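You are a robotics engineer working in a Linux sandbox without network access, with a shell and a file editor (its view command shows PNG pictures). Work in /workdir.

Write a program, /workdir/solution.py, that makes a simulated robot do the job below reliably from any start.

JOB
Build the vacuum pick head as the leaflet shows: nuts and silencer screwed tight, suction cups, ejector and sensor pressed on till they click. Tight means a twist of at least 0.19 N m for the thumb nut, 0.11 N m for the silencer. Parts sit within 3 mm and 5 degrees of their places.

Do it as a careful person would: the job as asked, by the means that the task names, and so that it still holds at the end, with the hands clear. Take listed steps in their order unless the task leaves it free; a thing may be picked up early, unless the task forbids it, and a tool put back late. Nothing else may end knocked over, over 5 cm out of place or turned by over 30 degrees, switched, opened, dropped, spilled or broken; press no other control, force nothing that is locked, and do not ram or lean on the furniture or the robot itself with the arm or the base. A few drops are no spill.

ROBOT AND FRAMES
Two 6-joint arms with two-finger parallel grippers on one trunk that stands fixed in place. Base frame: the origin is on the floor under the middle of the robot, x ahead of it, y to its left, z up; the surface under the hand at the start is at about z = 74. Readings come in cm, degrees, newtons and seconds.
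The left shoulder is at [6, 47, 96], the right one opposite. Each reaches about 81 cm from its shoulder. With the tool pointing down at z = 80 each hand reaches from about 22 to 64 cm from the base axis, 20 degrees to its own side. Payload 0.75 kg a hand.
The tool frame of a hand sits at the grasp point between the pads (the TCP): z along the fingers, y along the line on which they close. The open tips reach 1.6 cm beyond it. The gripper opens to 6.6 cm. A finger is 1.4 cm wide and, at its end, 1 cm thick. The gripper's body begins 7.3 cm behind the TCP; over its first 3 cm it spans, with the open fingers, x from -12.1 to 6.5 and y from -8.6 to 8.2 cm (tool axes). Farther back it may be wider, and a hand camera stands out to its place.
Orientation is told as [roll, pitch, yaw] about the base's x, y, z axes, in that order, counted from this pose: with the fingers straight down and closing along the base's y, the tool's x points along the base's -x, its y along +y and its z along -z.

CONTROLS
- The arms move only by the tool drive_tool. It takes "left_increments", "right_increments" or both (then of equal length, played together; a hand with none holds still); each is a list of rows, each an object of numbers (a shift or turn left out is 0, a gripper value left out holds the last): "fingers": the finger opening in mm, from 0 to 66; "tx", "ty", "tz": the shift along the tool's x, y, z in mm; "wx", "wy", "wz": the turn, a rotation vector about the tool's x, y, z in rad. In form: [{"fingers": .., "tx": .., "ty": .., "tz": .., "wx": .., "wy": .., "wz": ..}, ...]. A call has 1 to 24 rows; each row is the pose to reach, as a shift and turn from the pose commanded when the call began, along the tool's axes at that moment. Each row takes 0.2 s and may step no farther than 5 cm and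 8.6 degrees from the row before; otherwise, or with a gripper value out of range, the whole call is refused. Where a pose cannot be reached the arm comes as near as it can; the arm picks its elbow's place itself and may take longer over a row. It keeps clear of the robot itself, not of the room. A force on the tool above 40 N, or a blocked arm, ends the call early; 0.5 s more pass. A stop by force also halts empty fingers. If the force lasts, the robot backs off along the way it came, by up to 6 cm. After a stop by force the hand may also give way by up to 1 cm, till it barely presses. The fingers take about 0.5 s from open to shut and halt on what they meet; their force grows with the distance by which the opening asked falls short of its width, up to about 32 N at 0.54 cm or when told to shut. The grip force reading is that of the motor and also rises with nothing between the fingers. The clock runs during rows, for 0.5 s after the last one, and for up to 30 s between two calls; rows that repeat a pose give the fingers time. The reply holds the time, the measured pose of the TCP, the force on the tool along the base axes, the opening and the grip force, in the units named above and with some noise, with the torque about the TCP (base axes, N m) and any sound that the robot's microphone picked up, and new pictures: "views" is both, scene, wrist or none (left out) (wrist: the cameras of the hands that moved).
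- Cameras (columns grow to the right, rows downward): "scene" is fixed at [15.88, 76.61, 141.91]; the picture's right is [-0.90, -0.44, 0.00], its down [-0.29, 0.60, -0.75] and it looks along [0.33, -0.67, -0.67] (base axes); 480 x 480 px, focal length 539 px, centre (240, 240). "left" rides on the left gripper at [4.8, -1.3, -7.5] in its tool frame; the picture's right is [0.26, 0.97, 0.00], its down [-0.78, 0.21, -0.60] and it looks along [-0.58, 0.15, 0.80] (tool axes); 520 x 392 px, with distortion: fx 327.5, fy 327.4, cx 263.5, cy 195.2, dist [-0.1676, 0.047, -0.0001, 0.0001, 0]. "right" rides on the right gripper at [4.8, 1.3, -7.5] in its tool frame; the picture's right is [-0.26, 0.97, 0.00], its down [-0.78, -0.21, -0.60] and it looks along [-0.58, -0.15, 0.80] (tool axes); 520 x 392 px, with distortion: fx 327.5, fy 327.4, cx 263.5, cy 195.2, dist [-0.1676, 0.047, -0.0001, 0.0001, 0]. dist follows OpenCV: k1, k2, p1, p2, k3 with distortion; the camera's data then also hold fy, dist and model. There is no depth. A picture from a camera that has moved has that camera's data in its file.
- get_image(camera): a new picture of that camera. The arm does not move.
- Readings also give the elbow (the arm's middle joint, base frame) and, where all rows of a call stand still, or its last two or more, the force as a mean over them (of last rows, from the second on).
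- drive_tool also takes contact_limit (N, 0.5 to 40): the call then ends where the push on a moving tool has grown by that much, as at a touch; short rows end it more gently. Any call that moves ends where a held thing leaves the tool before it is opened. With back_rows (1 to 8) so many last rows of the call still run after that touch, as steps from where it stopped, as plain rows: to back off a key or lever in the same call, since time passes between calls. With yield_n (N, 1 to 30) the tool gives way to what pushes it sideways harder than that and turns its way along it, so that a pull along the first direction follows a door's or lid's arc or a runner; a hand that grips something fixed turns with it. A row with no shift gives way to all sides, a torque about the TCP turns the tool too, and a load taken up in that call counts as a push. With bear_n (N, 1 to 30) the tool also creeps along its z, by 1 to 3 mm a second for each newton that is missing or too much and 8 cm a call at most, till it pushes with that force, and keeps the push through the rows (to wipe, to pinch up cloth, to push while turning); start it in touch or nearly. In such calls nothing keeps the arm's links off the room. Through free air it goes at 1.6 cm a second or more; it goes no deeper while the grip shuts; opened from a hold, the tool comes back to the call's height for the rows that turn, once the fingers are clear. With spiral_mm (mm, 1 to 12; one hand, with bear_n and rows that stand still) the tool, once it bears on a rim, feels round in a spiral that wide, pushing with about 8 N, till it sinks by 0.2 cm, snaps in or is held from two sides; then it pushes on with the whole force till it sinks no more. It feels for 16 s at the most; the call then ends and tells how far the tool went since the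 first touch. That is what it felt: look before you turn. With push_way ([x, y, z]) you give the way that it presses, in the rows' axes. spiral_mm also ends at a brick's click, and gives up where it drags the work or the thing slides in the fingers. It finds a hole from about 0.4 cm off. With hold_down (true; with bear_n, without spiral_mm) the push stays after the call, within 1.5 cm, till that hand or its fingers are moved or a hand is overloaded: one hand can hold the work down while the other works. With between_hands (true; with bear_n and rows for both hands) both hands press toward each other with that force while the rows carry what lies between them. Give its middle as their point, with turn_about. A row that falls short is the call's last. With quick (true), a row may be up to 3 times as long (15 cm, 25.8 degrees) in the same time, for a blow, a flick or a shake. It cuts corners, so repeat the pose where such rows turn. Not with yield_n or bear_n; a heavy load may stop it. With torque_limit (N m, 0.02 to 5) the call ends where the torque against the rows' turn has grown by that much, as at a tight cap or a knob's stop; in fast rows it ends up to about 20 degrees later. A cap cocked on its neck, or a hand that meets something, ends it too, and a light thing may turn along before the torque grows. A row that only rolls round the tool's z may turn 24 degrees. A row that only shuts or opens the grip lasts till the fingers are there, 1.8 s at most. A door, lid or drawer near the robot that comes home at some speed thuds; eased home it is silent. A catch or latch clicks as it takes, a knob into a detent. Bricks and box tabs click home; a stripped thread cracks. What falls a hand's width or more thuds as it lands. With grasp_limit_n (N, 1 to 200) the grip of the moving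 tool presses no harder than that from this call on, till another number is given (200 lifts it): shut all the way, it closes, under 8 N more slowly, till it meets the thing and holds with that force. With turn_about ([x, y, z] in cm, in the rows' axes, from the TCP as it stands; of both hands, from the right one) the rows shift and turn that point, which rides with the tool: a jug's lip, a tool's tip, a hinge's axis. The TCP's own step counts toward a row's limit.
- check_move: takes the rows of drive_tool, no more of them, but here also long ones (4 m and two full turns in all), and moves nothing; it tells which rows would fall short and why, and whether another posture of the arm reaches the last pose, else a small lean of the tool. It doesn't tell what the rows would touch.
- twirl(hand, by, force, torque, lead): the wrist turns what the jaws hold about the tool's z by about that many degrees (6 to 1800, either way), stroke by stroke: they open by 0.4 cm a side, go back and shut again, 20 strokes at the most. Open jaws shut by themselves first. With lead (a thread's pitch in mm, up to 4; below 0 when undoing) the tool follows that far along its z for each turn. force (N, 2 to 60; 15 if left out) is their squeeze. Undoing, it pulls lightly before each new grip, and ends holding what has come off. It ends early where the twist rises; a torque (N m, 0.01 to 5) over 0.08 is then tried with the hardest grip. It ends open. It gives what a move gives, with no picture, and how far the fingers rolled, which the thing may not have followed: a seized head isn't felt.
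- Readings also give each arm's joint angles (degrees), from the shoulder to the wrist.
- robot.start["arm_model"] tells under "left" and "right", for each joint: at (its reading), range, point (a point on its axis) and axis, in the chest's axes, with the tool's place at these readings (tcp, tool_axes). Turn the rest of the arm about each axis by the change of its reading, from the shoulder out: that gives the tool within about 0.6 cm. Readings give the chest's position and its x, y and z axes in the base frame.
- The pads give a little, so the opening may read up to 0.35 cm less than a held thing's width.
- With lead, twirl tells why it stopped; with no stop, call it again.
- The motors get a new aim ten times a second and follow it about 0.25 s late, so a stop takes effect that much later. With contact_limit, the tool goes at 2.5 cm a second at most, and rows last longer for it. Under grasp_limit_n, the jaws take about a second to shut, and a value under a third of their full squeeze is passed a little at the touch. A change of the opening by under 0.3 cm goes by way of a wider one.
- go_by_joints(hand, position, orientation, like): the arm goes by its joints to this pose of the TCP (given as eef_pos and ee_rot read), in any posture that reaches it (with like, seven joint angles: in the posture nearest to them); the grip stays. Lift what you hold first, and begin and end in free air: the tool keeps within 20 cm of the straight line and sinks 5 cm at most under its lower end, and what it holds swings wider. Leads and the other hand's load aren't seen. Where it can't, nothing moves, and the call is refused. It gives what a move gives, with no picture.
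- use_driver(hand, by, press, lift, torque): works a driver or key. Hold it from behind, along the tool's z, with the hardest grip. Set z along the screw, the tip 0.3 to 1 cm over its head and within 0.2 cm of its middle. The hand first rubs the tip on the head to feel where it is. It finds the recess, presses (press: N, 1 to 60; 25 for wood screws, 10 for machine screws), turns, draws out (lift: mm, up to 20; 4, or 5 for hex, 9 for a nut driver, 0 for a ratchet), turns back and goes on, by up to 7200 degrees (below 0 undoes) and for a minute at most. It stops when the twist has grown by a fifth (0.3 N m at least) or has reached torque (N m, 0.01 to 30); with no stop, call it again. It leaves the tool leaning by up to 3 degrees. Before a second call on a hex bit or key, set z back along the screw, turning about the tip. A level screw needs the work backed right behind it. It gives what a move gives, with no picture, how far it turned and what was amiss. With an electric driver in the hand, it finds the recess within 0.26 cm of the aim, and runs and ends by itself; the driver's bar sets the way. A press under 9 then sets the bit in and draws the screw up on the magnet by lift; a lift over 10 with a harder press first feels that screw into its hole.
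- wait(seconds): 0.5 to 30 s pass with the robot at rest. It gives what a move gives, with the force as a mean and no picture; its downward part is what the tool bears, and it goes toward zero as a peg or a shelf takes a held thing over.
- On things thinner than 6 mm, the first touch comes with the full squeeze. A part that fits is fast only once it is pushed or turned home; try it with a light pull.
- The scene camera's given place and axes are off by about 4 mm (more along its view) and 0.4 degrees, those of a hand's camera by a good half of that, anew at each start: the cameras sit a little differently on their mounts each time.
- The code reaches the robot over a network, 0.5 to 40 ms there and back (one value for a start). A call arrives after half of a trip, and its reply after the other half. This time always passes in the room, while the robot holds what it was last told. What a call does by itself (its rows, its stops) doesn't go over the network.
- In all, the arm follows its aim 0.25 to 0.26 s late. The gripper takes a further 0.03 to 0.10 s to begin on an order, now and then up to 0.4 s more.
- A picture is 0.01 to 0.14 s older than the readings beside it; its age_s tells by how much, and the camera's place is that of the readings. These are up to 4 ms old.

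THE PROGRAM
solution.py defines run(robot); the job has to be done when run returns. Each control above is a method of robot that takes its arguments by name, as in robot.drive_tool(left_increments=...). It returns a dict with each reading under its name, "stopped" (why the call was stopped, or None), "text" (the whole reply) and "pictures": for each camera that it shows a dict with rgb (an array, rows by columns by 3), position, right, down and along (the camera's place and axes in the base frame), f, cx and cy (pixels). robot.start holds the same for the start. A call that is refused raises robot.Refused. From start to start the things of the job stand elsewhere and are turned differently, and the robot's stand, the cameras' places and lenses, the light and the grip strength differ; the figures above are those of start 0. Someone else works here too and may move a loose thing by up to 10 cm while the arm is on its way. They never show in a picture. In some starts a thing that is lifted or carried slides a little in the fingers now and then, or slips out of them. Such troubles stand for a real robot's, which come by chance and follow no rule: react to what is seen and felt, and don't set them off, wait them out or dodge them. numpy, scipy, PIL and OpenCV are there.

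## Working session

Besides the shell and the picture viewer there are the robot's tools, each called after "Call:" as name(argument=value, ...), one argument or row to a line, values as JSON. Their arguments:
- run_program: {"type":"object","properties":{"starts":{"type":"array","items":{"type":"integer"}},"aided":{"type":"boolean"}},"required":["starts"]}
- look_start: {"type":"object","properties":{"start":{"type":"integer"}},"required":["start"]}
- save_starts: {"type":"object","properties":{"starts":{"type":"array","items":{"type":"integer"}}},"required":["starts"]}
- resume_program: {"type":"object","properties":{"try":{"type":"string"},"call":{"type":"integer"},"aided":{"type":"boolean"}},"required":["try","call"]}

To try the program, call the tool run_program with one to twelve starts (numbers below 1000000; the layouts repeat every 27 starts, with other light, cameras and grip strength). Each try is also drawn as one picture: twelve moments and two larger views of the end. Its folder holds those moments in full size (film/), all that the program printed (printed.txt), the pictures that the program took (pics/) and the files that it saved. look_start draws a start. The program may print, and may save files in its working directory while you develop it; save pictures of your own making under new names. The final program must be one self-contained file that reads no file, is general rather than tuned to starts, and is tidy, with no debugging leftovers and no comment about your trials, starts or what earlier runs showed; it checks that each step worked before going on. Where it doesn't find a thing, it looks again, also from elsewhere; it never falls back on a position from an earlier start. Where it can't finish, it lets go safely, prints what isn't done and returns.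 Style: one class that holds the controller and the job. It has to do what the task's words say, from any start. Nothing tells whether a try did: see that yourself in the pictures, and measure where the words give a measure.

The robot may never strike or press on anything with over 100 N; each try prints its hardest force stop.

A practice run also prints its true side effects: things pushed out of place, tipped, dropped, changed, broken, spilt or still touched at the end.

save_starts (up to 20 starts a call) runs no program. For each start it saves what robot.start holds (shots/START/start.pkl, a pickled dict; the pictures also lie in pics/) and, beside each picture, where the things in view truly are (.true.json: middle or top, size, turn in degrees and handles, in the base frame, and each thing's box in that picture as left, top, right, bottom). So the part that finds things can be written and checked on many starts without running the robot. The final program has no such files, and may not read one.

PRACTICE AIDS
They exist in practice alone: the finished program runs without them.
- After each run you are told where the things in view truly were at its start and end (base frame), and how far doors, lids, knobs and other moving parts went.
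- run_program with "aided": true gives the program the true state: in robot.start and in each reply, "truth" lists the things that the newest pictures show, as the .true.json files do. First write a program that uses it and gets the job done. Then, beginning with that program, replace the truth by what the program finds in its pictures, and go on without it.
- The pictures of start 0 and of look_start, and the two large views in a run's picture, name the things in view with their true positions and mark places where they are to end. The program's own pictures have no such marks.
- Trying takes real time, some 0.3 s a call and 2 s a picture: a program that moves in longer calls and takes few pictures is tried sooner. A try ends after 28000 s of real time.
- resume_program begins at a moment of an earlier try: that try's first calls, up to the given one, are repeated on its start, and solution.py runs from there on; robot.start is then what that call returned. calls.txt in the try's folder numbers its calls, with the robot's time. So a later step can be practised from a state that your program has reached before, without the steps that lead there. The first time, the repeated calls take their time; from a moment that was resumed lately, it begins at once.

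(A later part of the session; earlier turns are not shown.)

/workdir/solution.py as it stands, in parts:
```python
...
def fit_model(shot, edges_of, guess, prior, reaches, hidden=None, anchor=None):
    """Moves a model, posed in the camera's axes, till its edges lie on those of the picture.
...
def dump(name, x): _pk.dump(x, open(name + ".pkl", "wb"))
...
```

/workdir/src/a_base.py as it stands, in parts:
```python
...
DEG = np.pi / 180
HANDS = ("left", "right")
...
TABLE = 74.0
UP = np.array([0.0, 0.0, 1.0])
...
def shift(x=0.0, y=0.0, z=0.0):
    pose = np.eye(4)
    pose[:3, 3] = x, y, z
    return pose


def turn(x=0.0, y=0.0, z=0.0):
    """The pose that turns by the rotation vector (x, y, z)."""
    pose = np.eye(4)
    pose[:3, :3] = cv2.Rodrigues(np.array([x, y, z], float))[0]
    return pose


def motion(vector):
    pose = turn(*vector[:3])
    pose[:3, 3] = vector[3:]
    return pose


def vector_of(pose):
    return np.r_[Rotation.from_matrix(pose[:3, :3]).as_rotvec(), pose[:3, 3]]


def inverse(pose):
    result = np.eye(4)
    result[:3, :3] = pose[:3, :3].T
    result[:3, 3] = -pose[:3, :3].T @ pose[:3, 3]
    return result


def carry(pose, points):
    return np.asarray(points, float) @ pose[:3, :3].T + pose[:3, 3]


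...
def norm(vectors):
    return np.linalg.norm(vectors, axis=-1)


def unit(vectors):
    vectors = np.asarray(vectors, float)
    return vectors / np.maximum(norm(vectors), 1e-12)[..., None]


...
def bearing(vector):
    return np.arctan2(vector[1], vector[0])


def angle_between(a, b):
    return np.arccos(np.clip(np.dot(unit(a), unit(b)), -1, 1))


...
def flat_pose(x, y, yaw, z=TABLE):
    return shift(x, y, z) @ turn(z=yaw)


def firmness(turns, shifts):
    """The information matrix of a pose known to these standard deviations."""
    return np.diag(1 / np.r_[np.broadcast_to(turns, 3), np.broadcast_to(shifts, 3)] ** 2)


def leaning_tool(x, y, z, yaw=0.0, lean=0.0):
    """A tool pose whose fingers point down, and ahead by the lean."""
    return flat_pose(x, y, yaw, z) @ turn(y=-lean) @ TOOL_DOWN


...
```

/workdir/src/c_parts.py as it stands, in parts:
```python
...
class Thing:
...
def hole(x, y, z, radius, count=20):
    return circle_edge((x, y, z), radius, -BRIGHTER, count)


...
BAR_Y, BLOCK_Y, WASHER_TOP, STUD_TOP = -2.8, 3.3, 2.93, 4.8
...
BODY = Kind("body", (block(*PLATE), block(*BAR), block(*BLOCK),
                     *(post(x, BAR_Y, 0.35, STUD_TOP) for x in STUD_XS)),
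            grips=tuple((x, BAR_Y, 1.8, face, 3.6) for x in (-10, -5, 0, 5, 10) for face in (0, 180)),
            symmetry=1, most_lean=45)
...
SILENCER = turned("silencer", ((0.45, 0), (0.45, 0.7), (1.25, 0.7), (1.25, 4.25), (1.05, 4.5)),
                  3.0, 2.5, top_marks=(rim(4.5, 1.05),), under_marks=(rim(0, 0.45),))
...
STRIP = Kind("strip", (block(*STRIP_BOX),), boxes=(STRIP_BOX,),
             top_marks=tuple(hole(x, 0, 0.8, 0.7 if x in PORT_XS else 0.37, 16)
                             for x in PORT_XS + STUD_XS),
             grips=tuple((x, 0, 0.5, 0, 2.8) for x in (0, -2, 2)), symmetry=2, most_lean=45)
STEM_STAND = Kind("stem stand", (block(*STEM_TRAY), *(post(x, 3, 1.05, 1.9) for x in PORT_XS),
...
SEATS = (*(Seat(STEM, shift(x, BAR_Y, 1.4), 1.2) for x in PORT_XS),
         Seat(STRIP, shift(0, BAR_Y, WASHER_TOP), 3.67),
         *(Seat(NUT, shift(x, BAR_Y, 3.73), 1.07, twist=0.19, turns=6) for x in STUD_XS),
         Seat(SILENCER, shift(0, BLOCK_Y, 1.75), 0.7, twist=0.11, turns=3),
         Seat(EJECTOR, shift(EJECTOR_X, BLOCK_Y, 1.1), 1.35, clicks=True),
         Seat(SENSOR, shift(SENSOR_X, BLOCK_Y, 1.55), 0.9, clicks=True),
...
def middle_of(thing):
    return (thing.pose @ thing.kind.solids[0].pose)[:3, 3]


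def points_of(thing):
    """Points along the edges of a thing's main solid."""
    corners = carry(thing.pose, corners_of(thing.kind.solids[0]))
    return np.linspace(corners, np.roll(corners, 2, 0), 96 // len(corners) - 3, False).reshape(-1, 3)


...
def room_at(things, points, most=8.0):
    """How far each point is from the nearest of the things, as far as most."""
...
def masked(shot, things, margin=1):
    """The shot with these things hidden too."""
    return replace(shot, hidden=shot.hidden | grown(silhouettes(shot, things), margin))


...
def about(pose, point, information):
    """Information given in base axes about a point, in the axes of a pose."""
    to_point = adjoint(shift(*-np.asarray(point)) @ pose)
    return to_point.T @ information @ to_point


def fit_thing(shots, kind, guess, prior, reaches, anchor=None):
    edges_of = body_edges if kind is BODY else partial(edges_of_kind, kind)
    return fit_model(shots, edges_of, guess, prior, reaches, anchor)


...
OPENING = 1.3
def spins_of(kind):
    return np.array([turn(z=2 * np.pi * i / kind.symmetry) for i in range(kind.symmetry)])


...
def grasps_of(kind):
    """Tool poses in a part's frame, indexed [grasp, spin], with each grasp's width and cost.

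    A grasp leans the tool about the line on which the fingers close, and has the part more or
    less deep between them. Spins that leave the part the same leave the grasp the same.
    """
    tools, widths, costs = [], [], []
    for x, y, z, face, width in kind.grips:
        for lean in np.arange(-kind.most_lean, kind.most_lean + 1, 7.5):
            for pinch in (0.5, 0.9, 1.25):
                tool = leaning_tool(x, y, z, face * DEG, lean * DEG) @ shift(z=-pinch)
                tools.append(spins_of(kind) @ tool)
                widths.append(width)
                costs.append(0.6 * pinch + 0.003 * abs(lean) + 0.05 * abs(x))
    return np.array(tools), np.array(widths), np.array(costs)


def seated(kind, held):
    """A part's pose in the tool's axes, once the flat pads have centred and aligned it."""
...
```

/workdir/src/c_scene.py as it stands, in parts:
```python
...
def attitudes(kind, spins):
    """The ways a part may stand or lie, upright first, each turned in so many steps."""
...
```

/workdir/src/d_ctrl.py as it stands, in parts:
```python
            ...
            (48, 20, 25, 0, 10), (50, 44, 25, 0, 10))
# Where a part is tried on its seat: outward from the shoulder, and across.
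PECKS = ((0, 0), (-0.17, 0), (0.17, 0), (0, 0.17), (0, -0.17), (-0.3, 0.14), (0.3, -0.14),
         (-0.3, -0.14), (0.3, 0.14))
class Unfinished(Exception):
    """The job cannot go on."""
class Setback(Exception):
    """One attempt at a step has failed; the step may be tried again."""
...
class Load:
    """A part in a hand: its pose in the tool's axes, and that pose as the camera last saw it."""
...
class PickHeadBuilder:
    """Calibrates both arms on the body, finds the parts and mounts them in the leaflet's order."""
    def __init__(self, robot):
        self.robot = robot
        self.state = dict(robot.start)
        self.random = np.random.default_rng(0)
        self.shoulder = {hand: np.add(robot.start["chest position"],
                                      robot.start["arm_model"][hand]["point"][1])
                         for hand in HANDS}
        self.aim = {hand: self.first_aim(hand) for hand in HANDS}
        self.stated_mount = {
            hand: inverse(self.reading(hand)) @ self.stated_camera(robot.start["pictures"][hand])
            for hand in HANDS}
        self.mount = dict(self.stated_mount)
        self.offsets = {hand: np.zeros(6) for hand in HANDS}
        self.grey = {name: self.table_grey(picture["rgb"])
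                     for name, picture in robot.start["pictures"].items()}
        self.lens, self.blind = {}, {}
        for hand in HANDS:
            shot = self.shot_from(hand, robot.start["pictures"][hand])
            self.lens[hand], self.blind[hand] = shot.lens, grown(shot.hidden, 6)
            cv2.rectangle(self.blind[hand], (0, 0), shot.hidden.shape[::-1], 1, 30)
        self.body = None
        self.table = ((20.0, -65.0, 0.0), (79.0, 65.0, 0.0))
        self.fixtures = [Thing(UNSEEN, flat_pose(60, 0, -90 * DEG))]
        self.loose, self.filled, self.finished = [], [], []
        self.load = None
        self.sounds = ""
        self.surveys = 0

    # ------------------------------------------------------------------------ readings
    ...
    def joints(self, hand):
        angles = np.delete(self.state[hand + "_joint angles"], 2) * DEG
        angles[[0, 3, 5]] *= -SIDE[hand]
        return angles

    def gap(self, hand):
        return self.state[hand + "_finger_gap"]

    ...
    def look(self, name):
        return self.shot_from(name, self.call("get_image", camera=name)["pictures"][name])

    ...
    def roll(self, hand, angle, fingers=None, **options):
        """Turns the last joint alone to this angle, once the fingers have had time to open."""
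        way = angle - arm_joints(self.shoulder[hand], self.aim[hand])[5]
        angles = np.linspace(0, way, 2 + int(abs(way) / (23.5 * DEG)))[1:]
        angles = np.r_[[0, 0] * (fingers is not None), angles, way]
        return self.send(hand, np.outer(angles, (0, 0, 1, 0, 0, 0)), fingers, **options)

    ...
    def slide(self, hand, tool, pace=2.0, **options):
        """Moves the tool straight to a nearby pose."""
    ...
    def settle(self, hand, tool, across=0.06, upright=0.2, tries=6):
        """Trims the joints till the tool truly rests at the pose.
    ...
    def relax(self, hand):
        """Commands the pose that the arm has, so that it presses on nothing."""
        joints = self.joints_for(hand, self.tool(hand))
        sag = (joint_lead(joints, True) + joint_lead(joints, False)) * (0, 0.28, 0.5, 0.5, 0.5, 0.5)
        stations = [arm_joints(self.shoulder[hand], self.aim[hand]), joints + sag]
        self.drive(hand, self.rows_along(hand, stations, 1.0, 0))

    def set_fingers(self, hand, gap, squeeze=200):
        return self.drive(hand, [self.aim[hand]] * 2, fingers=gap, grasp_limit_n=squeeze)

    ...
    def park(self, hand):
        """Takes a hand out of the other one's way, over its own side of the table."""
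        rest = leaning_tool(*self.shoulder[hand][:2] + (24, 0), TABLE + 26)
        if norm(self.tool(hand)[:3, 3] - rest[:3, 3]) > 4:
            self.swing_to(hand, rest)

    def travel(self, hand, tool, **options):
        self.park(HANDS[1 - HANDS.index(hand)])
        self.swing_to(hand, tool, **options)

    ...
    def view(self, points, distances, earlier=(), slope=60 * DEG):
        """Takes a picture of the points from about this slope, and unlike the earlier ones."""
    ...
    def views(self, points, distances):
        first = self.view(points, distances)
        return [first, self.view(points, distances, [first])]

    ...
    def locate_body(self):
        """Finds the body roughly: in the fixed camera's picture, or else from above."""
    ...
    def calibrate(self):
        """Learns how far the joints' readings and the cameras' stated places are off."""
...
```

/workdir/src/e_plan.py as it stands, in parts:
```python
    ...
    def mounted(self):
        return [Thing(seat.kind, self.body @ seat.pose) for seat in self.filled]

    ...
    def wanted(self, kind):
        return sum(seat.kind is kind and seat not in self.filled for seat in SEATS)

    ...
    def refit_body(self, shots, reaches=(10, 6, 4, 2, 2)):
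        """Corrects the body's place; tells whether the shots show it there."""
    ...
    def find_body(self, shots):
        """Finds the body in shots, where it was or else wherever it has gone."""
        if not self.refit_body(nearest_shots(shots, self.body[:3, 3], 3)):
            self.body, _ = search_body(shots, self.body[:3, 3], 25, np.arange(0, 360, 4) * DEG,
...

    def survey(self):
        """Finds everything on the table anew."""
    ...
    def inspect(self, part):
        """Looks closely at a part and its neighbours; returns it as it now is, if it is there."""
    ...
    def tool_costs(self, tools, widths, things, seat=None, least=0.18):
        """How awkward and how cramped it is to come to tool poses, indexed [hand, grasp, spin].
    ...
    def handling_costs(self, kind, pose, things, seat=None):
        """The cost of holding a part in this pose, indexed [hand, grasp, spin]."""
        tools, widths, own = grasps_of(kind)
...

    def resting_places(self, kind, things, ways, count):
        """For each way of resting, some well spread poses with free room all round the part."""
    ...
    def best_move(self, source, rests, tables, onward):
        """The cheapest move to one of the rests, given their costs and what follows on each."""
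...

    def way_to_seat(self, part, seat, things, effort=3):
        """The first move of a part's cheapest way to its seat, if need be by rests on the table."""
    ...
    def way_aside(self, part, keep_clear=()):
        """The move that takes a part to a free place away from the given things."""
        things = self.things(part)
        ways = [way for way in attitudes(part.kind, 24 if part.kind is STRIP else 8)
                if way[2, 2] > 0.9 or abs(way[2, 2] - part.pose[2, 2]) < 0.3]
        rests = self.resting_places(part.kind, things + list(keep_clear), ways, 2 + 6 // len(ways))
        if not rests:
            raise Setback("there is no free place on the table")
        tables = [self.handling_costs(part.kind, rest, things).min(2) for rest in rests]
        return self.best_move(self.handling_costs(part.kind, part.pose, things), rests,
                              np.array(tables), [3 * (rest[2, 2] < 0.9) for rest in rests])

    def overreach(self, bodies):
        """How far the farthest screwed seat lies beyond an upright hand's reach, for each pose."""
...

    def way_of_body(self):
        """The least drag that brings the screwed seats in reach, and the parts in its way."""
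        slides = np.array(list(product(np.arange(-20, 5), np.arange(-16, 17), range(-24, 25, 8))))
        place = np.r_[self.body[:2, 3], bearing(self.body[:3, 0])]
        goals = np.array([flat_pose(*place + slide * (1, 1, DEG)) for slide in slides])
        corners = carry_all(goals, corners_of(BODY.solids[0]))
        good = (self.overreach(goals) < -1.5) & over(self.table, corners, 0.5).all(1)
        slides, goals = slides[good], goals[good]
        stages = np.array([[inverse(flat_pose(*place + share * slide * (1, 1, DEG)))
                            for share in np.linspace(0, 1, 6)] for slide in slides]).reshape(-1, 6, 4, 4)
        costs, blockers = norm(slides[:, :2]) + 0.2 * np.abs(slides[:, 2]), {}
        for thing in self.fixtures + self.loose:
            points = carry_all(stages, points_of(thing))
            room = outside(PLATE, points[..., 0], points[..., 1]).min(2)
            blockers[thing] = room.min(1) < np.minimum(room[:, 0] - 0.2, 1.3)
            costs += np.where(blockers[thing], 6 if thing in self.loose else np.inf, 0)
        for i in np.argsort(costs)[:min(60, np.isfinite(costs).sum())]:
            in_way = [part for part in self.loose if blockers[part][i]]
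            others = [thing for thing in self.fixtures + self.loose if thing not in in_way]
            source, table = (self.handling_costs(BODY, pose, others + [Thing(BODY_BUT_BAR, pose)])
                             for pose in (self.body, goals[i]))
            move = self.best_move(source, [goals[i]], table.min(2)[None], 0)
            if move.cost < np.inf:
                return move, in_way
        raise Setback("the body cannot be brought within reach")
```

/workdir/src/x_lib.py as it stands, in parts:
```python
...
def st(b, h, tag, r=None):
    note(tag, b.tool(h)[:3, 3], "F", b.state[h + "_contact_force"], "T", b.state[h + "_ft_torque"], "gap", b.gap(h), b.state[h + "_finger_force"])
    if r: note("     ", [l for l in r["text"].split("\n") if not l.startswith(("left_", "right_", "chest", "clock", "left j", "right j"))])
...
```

```bash
cd /workdir && python3 - <<'EOF'
s=open('src/c_parts.py').read()
s=s.replace("for x in (0, -2, 2)), symmetry=2, most_lean=45)","for x in (0, -2, 2, -4.5, 4.5)), symmetry=2,\n             most_lean=45, lying=())").replace("0.05 * abs(x)","0.02 * x ** 2")
open('src/c_parts.py','w').write(s)
s=open('src/e_plan.py').read()
s=s.replace("product(np.arange(-20, 5), np.arange(-16, 17), range(-24, 25, 8))","product(range(-22, 5), range(-16, 17), BODY_TURNS)")
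s=s.replace('''        stages = np.array([[inverse(flat_pose(*place + share * slide * (1, 1, DEG)))
                            for share in np.linspace(0, 1, 6)] for slide in slides]).reshape(-1, 6, 4, 4)
        costs, blockers = norm(slides[:, :2]) + 0.2 * np.abs(slides[:, 2]), {}
''','''        stages = np.linalg.inv(flat_poses(place + np.linspace(0, slides * (1, 1, DEG), 7, axis=1)))
        costs, blockers = norm(slides[:, :2]) + 0.2 * np.abs(slides[:, 2]), {}
''').replace("goals = np.array([flat_pose(*place + slide * (1, 1, DEG)) for slide in slides])","goals = flat_poses(place + slides * (1, 1, DEG))")
open('src/e_plan.py','w').write(s)
s=open('src/d_ctrl.py').read()
s=s.replace("# Where a part is tried","BODY_TURNS = (0, -8, 8, -16, 16, -24, 24, -36, 36, -50, 50, -65, 65, -80, 80)\n# Where a part is tried")
open('src/d_ctrl.py','w').write(s)
s=open('src/a_base.py').read()
s=s.replace('''def firmness(''','''def flat_poses(places):
    """Poses on the table for an array whose last axis holds x, y and yaw."""
    x, y, yaw = np.moveaxis(places, -1, 0)
    poses = np.tile(shift(z=TABLE), (*x.shape, 1, 1))
    poses[..., 0, 0] = poses[..., 1, 1] = np.cos(yaw)
    poses[..., 1, 0], poses[..., 0, 1] = np.sin(yaw), -np.sin(yaw)
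    poses[..., 0, 3], poses[..., 1, 3] = x, y
    return poses


def firmness(''')
open('src/a_base.py','w').write(s)
EOF
cat > src/f_job.py <<'EOF'
    # ------------------------------------------------------------------------ taking and leaving

    def sight_part(self, hand, part, reaches):
        """Corrects a part's pose from where the hand is; the part must be about where it was."""
        shot, middle = self.look(hand), middle_of(part)
        tilt = (0.2 if part.kind.profile and part.pose[2, 2] > 0.99 else 1.0) * DEG
        prior = about(part.pose, middle, firmness((tilt, tilt, 6 * DEG), (0.6, 0.6, 0.06)))
        fit = fit_thing([shot], part.kind, part.pose, prior, reaches)
        note("  sight", part.kind.name, middle_of(Thing(part.kind, fit.pose)) - middle, round(angle_between(fit.pose[:3, 2], part.pose[:3, 2]) / DEG, 1), fit.count, round(fit.share, 2))  #D
        good = fit.share > 0.4 and norm(middle_of(Thing(part.kind, fit.pose)) - middle) < 1.0
        if good:
            part.pose = fit.pose
        return good

    def close_on(self, hand, width, squeeze=200):
        self.set_fingers(hand, 0, squeeze)
        note("  shut", self.gap(hand), width)  #D
        if not width - 0.55 < self.gap(hand) < width + 0.4:
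            raise Setback("the fingers did not close on the part as they should")

    def grip(self, part, move):
        """Closes a hand on a part, looking at it before the way down and between the fingers."""
        tools, widths, _ = grasps_of(part.kind)
        hand, width = move.hand, widths[move.grasp]

        def tool():
            return level(part) @ tools[move.grasp, move.spin]

        self.travel(hand, tool() @ shift(z=-5), fingers=width + OPENING)
        if not self.sight_part(hand, part, (14, 9, 5, 3, 2)):
            raise Setback(f"the {part.kind.name} is not where it was")
        self.slide(hand, tool() @ shift(z=-2))
        self.settle(hand, tool() @ shift(z=-2), 0.2, 0.3, 2)
        for _ in range(2):
            if self.slide(hand, tool(), 1.0)["stopped"]:
                raise Setback("the hand met something on its way down")
            self.settle(hand, tool(), 0.1, 0.15, 3)
            self.sight_part(hand, part, (8, 5, 3, 2))
            miss = (inverse(tool()) @ self.tool(hand))[:3, 3]
            note("  at grasp", miss, truth_in_tool(self, hand, part))  #D
            if norm(miss) < 0.25:
                break
        held = seated(part.kind, inverse(self.tool(hand)) @ level(part))
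        self.close_on(hand, width)
        self.load = Load(hand, part.kind, width, held, held)
        self.load.seen = self.sight_load(self.look(hand)).pose

    def sight_load(self, shot):
        load = self.load
        bare = replace(shot, camera=self.mount[load.hand], hidden=np.zeros_like(shot.hidden))
        prior = firmness((0.3 * DEG, 4 * DEG, 0.3 * DEG), (0.3, 0.02, 0.3))
        return fit_model([bare], partial(edges_past_fingers, load.kind), load.seen,
                         about(load.seen, (0, 0, 0.8), prior), (14, 9, 5, 3, 2))

    def watch_load(self):
        """Looks whether the part is still held, and follows it if it has slid in the fingers."""
        load = self.load
        shot = self.look(load.hand)
        if self.gap(load.hand) < load.width - 0.7:
            raise Setback(f"the {load.kind.name} has slipped out")
        fit = self.sight_load(shot)
        slid = fit.pose @ inverse(load.seen)
        note("  load", vector_of(slid)[1] / DEG, carry(slid, load.pose[:3, 3]) - load.pose[:3, 3], fit.count, round(fit.share, 2), "H", load.pose[:3, 3], truth_in_tool(self, load.hand, load))  #D
        if fit.share > 0.3 and norm(carry(slid, points_of(load)) - points_of(load)).max() > 0.12:
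            load.pose, load.seen = slid @ load.pose, fit.pose
        return masked(shot, [Thing(load.kind, self.tool(load.hand) @ load.pose)], 3)

    def lift(self, part, move):
        self.grip(part, move)
        self.loose.remove(part)
        if self.slide(move.hand, shift(z=3.5) @ self.tool(move.hand))["stopped"]:
            raise Setback(f"the {part.kind.name} did not come up")

    def let_go(self, hand):
        """Opens the fingers a little and draws them back."""
        self.relax(hand)
        self.set_fingers(hand, max(self.gap(hand), 0.2) + OPENING if self.load is None
                         else self.load.width + OPENING)
        self.load = None
        self.slide(hand, self.tool(hand) @ shift(z=-5))

    def best_spin(self, goal, seat=None):
        """Of the poses like the goal, the one to which the held part is most easily brought."""
        load = self.load
        goals = goal @ spins_of(load.kind)
        costs = self.tool_costs((goals @ inverse(load.pose))[None], np.array([load.width]),
                                self.things(), seat, -0.15)[HANDS.index(load.hand), 0]
        if np.isinf(costs).all():
            raise Setback(f"the {load.kind.name} cannot be brought there as it is held")
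        return goals[costs.argmin()]

    def put_down(self, rest):
        load, hand = self.load, self.load.hand
        rest = self.best_spin(rest)
        self.travel(hand, shift(z=3.5) @ rest @ inverse(load.pose))
        self.watch_load()
        tool = rest @ inverse(load.pose)
        self.slide(hand, shift(z=0.45) @ tool)
        self.settle(hand, shift(z=0.45) @ tool, 0.3, 0.25, 2)
        self.slide(hand, shift(z=-0.08) @ tool, 0.3, push=-1.5 * UP)
        note("  placed", self.tool(hand)[:3, 3] - tool[:3, 3], rest[:3, 3])  #D
        self.loose.append(Thing(load.kind, shift(*(self.tool(hand) - tool)[:2, 3]) @ rest))
        self.let_go(hand)

    def shift_part(self, part, move):
        """Takes a part to the rest of a move, and returns it as it then is."""
        note("SHIFT", part.kind.name, describe(part, move))  #D
        if np.isinf(move.cost):
            raise Setback(f"the {part.kind.name} cannot be grasped")
        self.lift(part, move)
        self.put_down(move.rest)
        return self.loose[-1]

    def put_aside(self, part, keep_clear):
        part = self.inspect(part)
        if part is None:
            raise Setback("a part in the way is not where it was")
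        self.shift_part(part, self.way_aside(part, keep_clear))

    # ------------------------------------------------------------------------ moving by dragging

    def drag(self, hand, goal):
        """Moves the tool straight to a pose, leading it by as much as a load holds it back."""
        for _ in range(4):
            miss = self.tool(hand)[:3, 3] - goal[:3, 3]
            if self.slide(hand, goal, 1.0, push=np.zeros(3))["stopped"]:
                raise Setback("a dragged thing is stuck")

    def bring_body_in_reach(self):
        """Drags the body by its bar till both hands together can screw all that is screwed."""
        while self.overreach(self.body) > 0:
            move, in_way = self.way_of_body()
            note("BODY", self.overreach(self.body), (move.rest - self.body)[:2, 3], vector_of(move.rest @ inverse(self.body))[2] / DEG, [p.kind.name for p in in_way], describe(Thing(BODY, self.body), move))  #D
            if in_way:
                way = [Thing(BODY, self.body @ motion(share * vector_of(inverse(self.body) @ move.rest)))
                       for share in (0.3, 0.6, 1.0)]
                self.put_aside(in_way[0], way)
            else:
                self.drag_body(move)
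            self.spend()

    def drag_body(self, move):
        hand, grasp = move.hand, grasps_of(BODY)[0][move.grasp, 0]
        self.travel(hand, self.body @ grasp @ shift(z=-6), fingers=3.6 + OPENING)
        before = self.body
        if not self.refit_body([self.look(hand)]) or norm((self.body - before)[:3, 3]) > 1.5:
            raise Setback("the body is not where it was")
        for back in (2.5, 0):
            self.slide(hand, self.body @ grasp @ shift(z=-back))
            self.settle(hand, self.body @ grasp @ shift(z=-back), 0.15, 0.2, 3)
        self.close_on(hand, 3.6)
        grasp = inverse(self.body) @ self.tool(hand)
        try:
            self.haul(hand, move.rest @ grasp)
        finally:
            body = self.tool(hand) @ inverse(grasp)
            self.body = flat_pose(*carry(body, (0, BAR_Y, 1.8))[:2], bearing(body[:3, 0])) @ shift(y=-BAR_Y)
        self.let_go(hand)
        self.find_body(self.views(points_of(Thing(BODY, self.body)), (24, 36)))
        note("  dragged", (self.body - move.rest)[:2, 3], vector_of(move.rest @ inverse(self.body))[2] / DEG, self.overreach(self.body))  #D

    def haul(self, hand, goal):
        """Moves the tool level to a pose, pulling the harder the more a load holds it back."""
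        pull = np.zeros(3)
        for _ in range(4):
            if self.slide(hand, goal, 1.0, push=pull)["stopped"]:
                raise Setback("a dragged thing is stuck")
            miss = (goal - self.tool(hand))[:3, 3] * (1, 1, 0)
            note("  haul", miss, pull, self.tool(hand)[2, 3] - goal[2, 3])  #D
            if norm(miss) < 0.5:
                break
            pull = pull + unit(miss) * min(4 * norm(miss), 7)

    def sweep_strip(self, strip):
        """Draws a strip that lies beyond a grasp nearer, with the open fingers behind it."""
        hand = min(HANDS, key=lambda name: norm(strip.pose[:3, 3] - self.shoulder[name]))
        flat = flat_pose(*strip.pose[:2, 3], bearing(strip.pose[:3, 0]), strip.pose[2, 3])
        if (flat[:3, 3] - self.shoulder[hand]) @ flat[:3, 1] < 0:
            flat = flat @ turn(z=np.pi)
        things = self.things(strip)
        free = [room_at(things, points_of(Thing(STRIP, flat @ shift(y=-way))) + 0.1 * UP).min() > 2.4
                for way in range(1, 13)]
        way = (free + [False]).index(False)
        tools = np.array([flat @ leaning_tool(x, 3.0, 0.5, np.pi / 2, lean * DEG) @ shift(-0.5, 0, -1.6)
                          for x in (0, -1.5, 1.5, -3, 3) for lean in range(0, 55, 5)])
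        ends = shift(*-(way + 1.0) * flat[:3, 1]) @ tools
        costs = np.maximum(*(self.tool_costs(poses[:, None], np.full(len(poses), 5.3), things, least=0)
                             for poses in (tools, ends)))[HANDS.index(hand), :, 0]
        costs += 0.3 * norm((tools[:, :3, 3] - flat[:3, 3]) @ flat[:3, :1])
        note("SWEEP", way, costs.min(), costs.argmin())  #D
        if way < 2 or np.isinf(costs).all():
            raise Setback("the strip lies out of reach")
        tool = tools[costs.argmin()]
        self.travel(hand, shift(z=3.5) @ tool, fingers=6.6)
        self.slide(hand, tool)
        self.settle(hand, tool, 0.3, 0.12, 3)
        self.haul(hand, ends[costs.argmin()])
        self.slide(hand, shift(*flat[:3, 1] + 0.5 * UP) @ self.tool(hand))
        self.slide(hand, shift(z=4) @ self.tool(hand))
        strip.pose = shift(*-way * flat[:3, 1]) @ strip.pose

    # ------------------------------------------------------------------------ mounting

    def fetch(self, seat):
        """Lifts a part for a seat, after whatever moves it takes to hold it rightly for that."""
        part = None
        while True:
            self.spend()
            if part is None:
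                parts = [part for part in self.loose if part.kind is seat.kind]
                if not parts:
                    raise Setback(f"no {seat.kind.name} is to be seen")
                part = min(parts, key=lambda part: min(
                    self.way_to_seat(part, seat, self.things(part), 1).cost, 20) - 5 * part.merit)
            part = self.inspect(part)
            if part is None:
                raise Setback(f"the {seat.kind.name} is not where it was")
            askew = level(part) is not part.pose
            move = self.way_aside(part) if askew else self.way_to_seat(part, seat, self.things(part))
            if np.isinf(move.cost):
                self.make_room(part, seat)
            elif move.rest is not None:
                part = self.shift_part(part, move)
            else:
                note("FETCH", part.kind.name, describe(part, move))  #D
                return self.lift(part, move)

    def make_room(self, part, seat):
        """Takes away a neighbour that bars a part's way, or draws the strip nearer."""
        ends = [part, Thing(seat.kind, self.body @ seat.pose)]
        near = sorted((other for other in self.loose if other is not part),
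                      key=lambda other: room_at(ends, points_of(other), 20.0).min())[:3]
        for without in [[other] for other in near] + [near[:2], near]:
            if self.way_to_seat(part, seat, self.things(part, *without)).cost < np.inf:
                return self.put_aside(without[0], [])
        if part.kind is not STRIP:
            raise Setback(f"the {part.kind.name} cannot be grasped")
        return self.sweep_strip(part)

    def insert(self, seat):
        """Tries the held part on its seat, at places round about, till it goes home."""
        load, hand = self.load, self.load.hand
        place = inverse(self.body) @ self.best_spin(self.body @ seat.pose, seat)

        def home():
            return self.body @ place @ inverse(load.pose)

        for pecks in (PECKS[:3], PECKS[:1] + PECKS[3:]):
            self.travel(hand, shift(z=seat.travel + 3.5) @ home())
            if not self.refit_body([self.watch_load()]):
                raise Setback("the body is not where it was")
            outward = turn(z=bearing(home()[:3, 3] - self.shoulder[hand]))
            for peck in pecks:
                entry = shift(*carry(outward, (*peck, seat.travel))) @ home()
                if self.enter(hand, entry, min(0.25, 0.3 * seat.travel)) and self.press(hand, seat, home()):
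                    self.filled.append(seat)
                    return
                self.slide(hand, shift(z=(entry - self.tool(hand))[2, 3] + 0.8) @ self.tool(hand), 1.0)
        raise Setback(f"the {seat.kind.name} does not go home")

    def enter(self, hand, entry, depth):
        """Sets the part lightly on the mouth of its seat; tells whether it sinks in so deep."""
        self.sounds = ""
        if self.tool(hand)[2, 3] > entry[2, 3] + 1.5:
            self.slide(hand, shift(z=1.0) @ entry)
        self.slide(hand, shift(z=0.35) @ entry)
        self.settle(hand, shift(z=0.35) @ entry, 0.08, 0.25, 3)
        before = self.tool(hand)[:3, 3] - entry[:3, 3]  #D
        reply = self.slide(hand, shift(z=-0.1) @ entry, 0.25, push=-4 * UP, rest=2)
        note("  peck", before, self.tool(hand)[:3, 3] - entry[:3, 3], self.sounds, truth_on_body(self, self.load))  #D
        if reply["stopped"]:
            raise Setback("the arm was stopped at the seat: " + reply["stopped"])
        return self.clicked() or self.tool(hand)[2, 3] < entry[2, 3] - depth

    def clicked(self):
        return "snap" in self.sounds or "click" in self.sounds

    def press(self, hand, seat, home):
        """Pushes a part that has entered down to its home, step by step; tells whether it is there."""
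        def height():
            return self.tool(hand)[2, 3] - home[2, 3]

        def push(to, force):
            tool = shift(*(self.tool(hand) - home)[:2, 3], to) @ home
            reply = self.slide(hand, tool, 0.3, push=-force * UP, rest=2)
            note("  push", force, round(to, 2), round(height(), 2), self.sounds)  #D
            return not reply["stopped"]

        if seat.twist:
            return True
        while height() > 0.9 and not self.clicked():
            before = height()
            if not push(before - 0.8, 4) or height() > before - 0.25:
                return False
        for force in (3, 6, 9, 12, 15, 18, 22) if seat.clicks else (5, 9):
            if seat.clicks and self.clicked() or not push(0, force):
                break
        return self.clicked() if seat.clicks else height() < 0.35

    def screw(self, hand, seat, width, turns):
        """Runs a part down its thread in a grip that slips at its seat, then tightens it."""
        self.load = None
        self.relax(hand)
        turned = STROKE - self.joints(hand)[5]
        self.roll(hand, STROKE, grasp_limit_n=8)
        upright = self.body @ seat.pose @ leaning_tool(0, 0, seat.kind.grips[0][2] + 0.9)
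        self.relax(hand)
        self.set_fingers(hand, width + 0.8)
        self.slide(hand, shift(z=(upright - self.tool(hand))[2, 3]) @ self.tool(hand), 0.5)
        for _ in range(int(1.2 * seat.turns) + 5):
            self.roll(hand, -STROKE, width + 0.8)
            self.close_on(hand, width, 10)
            stopped = self.roll(hand, STROKE, torque_limit=0.06)["stopped"]
            turned += STROKE + self.joints(hand)[5]
            note("  stroke", round(turned / DEG), bool(stopped), self.state[hand + "_ft_torque"][2], truth_on_body(self, Thing(seat.kind, self.body @ seat.pose), True))  #D
            if stopped:
                self.relax(hand)
            if (stopped or turned > 2 * np.pi * (turns + 0.5)) and self.tighten(hand, seat, width):
                return
        raise Setback(f"the {seat.kind.name} does not get tight")

    def tighten(self, hand, seat, width):
        """Turns on with the hardest grip till the twist is well over what is asked for."""
        def twist_at(angle, fingers=None):
            return self.roll(hand, angle * DEG, fingers)[hand + "_ft_torque"][2]

        twist_at(-50, width + 0.8)
        friction = np.clip(twist_at(-45), 0.02, 0.08)
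        self.close_on(hand, width)
        twist = 0.0
        for angle in range(-42, 46, 3):
            twist = max(twist, twist_at(angle) - friction)
            if twist > 1.5 * seat.twist or angle > -12 and twist < 0.07:
                break
        note("  tighten", angle, round(twist, 3), friction, self.sounds)  #D
        return twist > 1.15 * seat.twist

    def sits_at(self, seat, shots):
        """How a part is off its seat: its pose in the seat's frame, or None if it is not there."""
        others = [thing for thing in self.mounted() if norm(thing.pose[:3, 3] - (self.body @ seat.pose)[:3, 3]) > 0.1]
        shots, fits = [masked(shot, [thing for thing in others if thing.pose[2, 3] > (self.body @ seat.pose)[2, 3] - 0.1 or thing.kind is not STRIP])
                       for shot in shots], []
        for height in (0, 0.5 * seat.travel, seat.travel):
            guess = self.body @ seat.pose @ shift(z=height)
            fits.append(fit_thing(shots, seat.kind, guess, firmness(0.7 * DEG, (0.04, 0.04, 0.3)), (6, 4, 3, 2)))
        fit = max(fits, key=lambda fit: fit.share)
        off = inverse(self.body @ seat.pose) @ fit.pose
        note("  sits", seat.kind.name, off[:3, 3], [round(f.share, 2) for f in fits], fit.count, truth_on_body(self, Thing(seat.kind, fit.pose), True))  #D
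        return off if fit.share > 0.35 else None

    def check(self, seat):
        """Looks at a mounted part from the side; tells whether it sits in its place."""
        part, shots = Thing(seat.kind, self.body @ seat.pose), []
        for _ in range(3):
            points = middle_of(part) + hole(0, 0, 0, 6.0, 8)[0]
            shots.append(self.view(points, (19, 28), shots, 45 * DEG))
            self.refit_body(shots)
            off = self.sits_at(seat, shots)
            if off is not None and norm(off[:3, 3]) < 0.22:
                return True
        if off is None:
            self.filled.remove(seat)
            raise Setback(f"the {seat.kind.name} is not on its seat")
        return False

    def regrip(self, seat):
        """Takes hold of a part that stands on its seat but is not yet fast."""
        part = Thing(seat.kind, self.body @ seat.pose @ shift(z=0.3))
        self.filled.remove(seat)
        source = self.handling_costs(seat.kind, part.pose, self.things(), seat)
        self.filled.append(seat)
        move = self.best_move(source, [None], np.zeros((1, 1, 1)), 0)
        if np.isinf(move.cost):
            raise Setback(f"the {seat.kind.name} cannot be grasped on its seat")
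        self.grip(part, move)
        load, self.load = self.load, None
        spin = max(spins_of(seat.kind), key=lambda spin: np.trace(inverse(self.body @ seat.pose @ spin) @ part.pose))
        if not self.press(load.hand, seat, self.body @ seat.pose @ spin @ inverse(load.pose)):
            self.filled.remove(seat)
            self.load = load
            raise Setback(f"the {seat.kind.name} does not go home")
        return load

    def mount_part(self, seat):
        if seat in self.filled:
            load, turns = self.regrip(seat), 0
        else:
            self.fetch(seat)
            load, turns = self.load, seat.turns
            self.insert(seat)
        if seat.twist:
            self.screw(load.hand, seat, load.width, turns)
        self.let_go(load.hand)
        if self.check(seat):
            self.finished.append(seat)

    # ------------------------------------------------------------------------ the job

    def spend(self):
        """Counts an effort, so that no step is tried for ever."""
        self.patience -= 1
        if self.patience < 0:
            raise Unfinished(f"a step failed again and again ({self.trouble})")

    def free_hands(self):
        """Puts down what is still held, and draws the fingers back from whatever they are at."""
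        if self.load is not None and self.gap(self.load.hand) > self.load.width - 0.7:
            try:
                self.rescue_load()
            except Setback:
                pass
        for hand in HANDS:
            if self.load is not None and self.load.hand == hand or self.tool(hand)[2, 3] < TABLE + 9:
                self.let_go(hand)

    def rescue_load(self):
        load = self.load
        self.slide(load.hand, shift(z=4) @ self.tool(load.hand))
        self.watch_load()
        ways = [way for way in attitudes(load.kind, 8) if way[2, 2] > -0.2]
        rests = self.resting_places(load.kind, self.things(), ways, 2 + 8 // len(ways))
        tools = np.array([rest @ spins_of(load.kind) @ inverse(load.pose) for rest in rests])
        costs = self.tool_costs(tools, np.full(len(rests), load.width), self.things(), least=0)
        costs = costs[HANDS.index(load.hand)].min(1) + [3 * (rest[2, 2] < 0.9) for rest in rests]
        self.put_down(rests[costs.argmin()])

    def persist(self, done, step):
        """Repeats a step till it is done; after a setback, clears the hands and looks round."""
        self.patience = 24
        while not done():
            self.spend()
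            try:
                if self.trouble:
                    self.free_hands()
                    self.survey()
                    self.trouble = None
                step()
            except Setback as setback:
                note("SETBACK", setback)  #D
                self.trouble = str(setback)
                self.patience -= 2

    def prepare(self):
        for _ in range(3):
            self.locate_body()
            try:
                if self.calibrate():
                    return
            except Setback as setback:
                note("SETBACK", setback)  #D
            self.offsets = {hand: np.zeros(6) for hand in HANDS}
        raise Unfinished("the arms could not be calibrated")

    def build(self):
        try:
            self.prepare()
            checkpoint(self, "cal")  #D
            self.assemble()
        except (Setback, Unfinished) as trouble:
            print("Stopped:", trouble)
        self.withdraw()

    def assemble(self):
        self.trouble = self.trouble or "the table has not been looked over"
        for seat in SEATS:
            self.persist(lambda: not self.trouble and self.overreach(self.body) <= 0
                         or not self.wanted(SILENCER), self.bring_body_in_reach)
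            self.persist(lambda: seat in self.finished, partial(self.mount_part, seat))
            checkpoint(self, str(SEATS.index(seat)))  #D

    def withdraw(self):
        try:
            self.free_hands()
            for hand in HANDS:
                self.park(hand)
        except Setback as trouble:
            print("The hands are not clear:", trouble)
        missing = [seat.kind.name for seat in SEATS if seat not in self.finished]
        print("Not done: " + ", ".join(missing) if missing else "The pick head is built.")


def run(robot):
    PickHeadBuilder(robot).build()
EOF
python3 - <<'EOF'
s=open('/workdir/src/f_job.py').read()
a=s.index("    def drag(self"); b=s.index("    def bring_body_in_reach")
s=s[:a]+s[b:]
open('/workdir/src/f_job.py','w').write(s)
s=open('/workdir/src/d_ctrl.py').read()
s=s.replace("# Where a part is tried","STROKE = 150 * DEG\n# Where a part is tried").replace("        self.surveys = 0\n","        self.surveys = self.patience = 0\n        self.trouble = None\n")
open('/workdir/src/d_ctrl.py','w').write(s)
s=open('/workdir/src/c_parts.py').read()
s+='''

def level(part):
    """The pose that a part is grasped by: its own, or for a strip askew that of one lying flat."""
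    if part.kind is STRIP and abs(part.pose[2, 1]) > 0.15:
        return flat_pose(*middle_of(part)[:2], bearing(part.pose[:3, 0]))
    return part.pose
'''
open('/workdir/src/c_parts.py','w').write(s)
s=open('/workdir/src/e_plan.py').read()
s=s.replace("return self.best_move(self.handling_costs(part.kind, part.pose, things), rests,","return self.best_move(self.handling_costs(part.kind, level(part), things), rests,")
open('/workdir/src/e_plan.py','w').write(s)
EOF
cat > src/z_dev.py <<'EOF'


# ============================================================================ development only
import pickle as _pk, time as _time, os as _os, traceback as _tb
cv2.setNumThreads(1)
_N = [0]; _TRUTH = [None]
_TXT = open("notes.txt", "w")
np.set_printoptions(linewidth=300, suppress=True, precision=2)
def note(*a):
    print(f"[{_N[0]}]", *(round(float(x), 2) if isinstance(x, float) else x for x in a), file=_TXT, flush=True)
class _Recorder:
    def __init__(s, robot):
        s._r = robot; s.start = robot.start; s.Refused = robot.Refused; s.keep("start", {}, robot.start)
    def keep(s, n, k, o):
        o = dict(o)
        if o.get("truth") is not None and o.get("pictures"): _TRUTH[0] = o["truth"]
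        if o.get("pictures"):
            o["pictures"] = {c: {**p, "rgb": cv2.imencode(".png", p["rgb"], [cv2.IMWRITE_PNG_COMPRESSION, 1])[1]} for c, p in o["pictures"].items()}
        with open("log.pk", "ab") as f: _pk.dump((n, k, o), f)
    def __getattr__(s, n):
        def f(**k):
            o = getattr(s._r, n)(**k); _N[0] += 1; s.keep(n, k, o)
            if o.get("stopped") and "torque grew" not in o["stopped"]: note("STOP", n, o["stopped"][:150])
            h = [l for l in o["text"].splitlines() if "heard" in l and "snap" not in l]
            if h: note("SOUND", h)
            return o
        return f
_NAME = {'stem': 'brass stem', 'cup': 'suction cup', 'nut': 'thumb nut', 'ejector': 'ejector cartridge', 'sensor': 'vacuum sensor', 'strip': 'retaining strip', 'body': 'pick head body', 'leaflet': 'pick head leaflet'}
def _true(name, p):
    return min([t for t in _TRUTH[0] or [] if t["name"] == _NAME.get(name, name)], key=lambda t: norm(np.subtract(t["centre"], p)), default=None)
def report(b, things=None):
    out = []
    for t in (b.fixtures + b.loose if things is None else things):
        m = middle_of(t); tilt = angle_between(t.pose[:3, 2], UP) / DEG
        out.append("%s(%.0f,%.0f,%.1f%s m%.2f)" % (t.kind.name[:3], m[0], m[1], t.pose[2, 3] - TABLE, " t%.0f" % tilt if tilt > 2 else "", t.merit))
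    return " ".join(out)
def describe(part, move):
    T = grasps_of(part.kind)[0][move.grasp, move.spin]; W = part.pose @ T
    return "%s cost %.1f lean %.0f/%.0f grip %s -> %s" % (move.hand, move.cost, np.degrees(np.arccos(-T[2, 2])), np.degrees(np.arccos(np.clip(-W[2, 2], -1, 1))), T[:3, 3], "seat" if move.rest is None else (move.rest[:3, 3], round(move.rest[2, 2], 1)))
def truth_in_tool(b, hand, part):
    pose = b.tool(hand) @ part.pose if isinstance(part, Load) else part.pose
    m = middle_of(Thing(part.kind, pose)); t = _true(part.kind.name, m)
    return "" if t is None else "true-est %s tilt %s/%.0f" % (t["centre"] - m, t["tilt"], angle_between(pose[:3, 2], UP) / DEG)
def truth_on_body(b, part, fresh=False):
    if not fresh: return ""
    t = _true(part.kind.name, middle_of(part)); B = _true("body", (0, 0, 0))
    if t is None or B is None: return ""
    return "true %s tilt %s yaw %.0f" % (carry(inverse(flat_pose(*B["centre"][:2], B["yaw"] * DEG)), t["centre"]), t["tilt"], (t["yaw"] - B["yaw"]) % 360)
_KINDS = {k: v for k, v in globals().items() if isinstance(v, Kind)}
def _plain(x):
    if isinstance(x, Kind): return {"__kind": [k for k, v in _KINDS.items() if v is x][0]}
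    if isinstance(x, Seat): return {"__seat": SEATS.index(x)}
    if hasattr(x, "__dataclass_fields__"): return {"__cls": type(x).__name__, **{k: _plain(v) for k, v in x.__dict__.items()}}
    if type(x) is dict: return {k: _plain(v) for k, v in x.items() if k not in ("pictures",)}
    if type(x) in (list, tuple): return type(x)(_plain(v) for v in x)
    return x
def _rich(x):
    if type(x) is dict:
        if "__kind" in x: return _KINDS[x["__kind"]]
        if "__seat" in x: return SEATS[x["__seat"]]
        d = {k: _rich(v) for k, v in x.items() if k != "__cls"}
        if "__cls" in x:
            o = object.__new__(globals()[x["__cls"]]); o.__dict__.update(d); return o
        return d
    if type(x) in (list, tuple): return type(x)(_rich(v) for v in x)
    return x
def checkpoint(b, name):
    _pk.dump(_plain({k: v for k, v in b.__dict__.items() if k != "robot"}), open(f"ck_{name}.pkl", "wb")); note("CK", name, "clock", b.state["clock"], "cpu %.0f" % _time.process_time())
def restore(robot, path):
    b = object.__new__(PickHeadBuilder); b.__dict__.update(_rich(_pk.load(open(path, "rb")))); b.robot = robot
    return b
_run = run
def run(robot):
    t = _time.time()
    try: _run(_Recorder(robot))
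    except Exception:
        note(_tb.format_exc()); print(_tb.format_exc()[-400:])
    note("real %.0f s, cpu %.0f s" % (_time.time() - t, _time.process_time()))
EOF
mkdir -p old/x && mv src/x_* old/x/ && cat > build.sh <<'EOF'
#!/bin/bash
# build.sh dev [extra parts] | final  -> solution.py
cd /workdir; out=solution.py; : > $out; mode=$1; shift
for p in a_base b_vision c_parts c_scene d_ctrl e_plan f_job "$@"; do cat src/$p.py >> $out; done
if [ "$mode" = final ]; then sed -i '/#D$/d' $out; else cat src/z_dev.py >> $out; fi
python3 -m py_compile $out && wc -l $out
EOF
./build.sh dev; python3 t20.py 2 12 21 26; python3 -m pyflakes solution.py 2>&1 | head
```

```text
2313 solution.py
L2 BODY [-13.   7.] -50 c4.5 aside ejector 0.3; aside cup 0.5; | ste 0| ste 0| ste 0| ste 1| str 4| nut 13> 7> 1| nut 1| sil 9> 5> 0| eje 1| sen 2| cup 2| cup 2| cup 2| cup 5/38 (24s)
L12 BODY [-1.  0.] -36 c0.9 | ste 1| ste 3| ste 1| ste 0| str inf/45| nut 2| nut 2| sil 0| eje 1| sen 1| cup 8/45| cup 5/38| cup 4| cup 3 (10s)
L21 | ste 0| ste 1| ste 2| ste 2| str 6> 6| nut 2| nut 2| sil 0| eje 1| sen 1| cup 2| cup 4| cup 5| cup 6/38 (11s)
L26 BODY [-14.   2.] -24 c2.0 aside cup 0.5; aside stem 0.3; aside nut 1.3; | ste 0| ste 0| ste 2| ste 3/38| str 5| nut 6> 1| nut 1| sil 6> 0| eje 5> 1| sen 3| cup 2| cup 2| cup 2| cup 2 (22s)
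python3.13: No module named pyflakes
```

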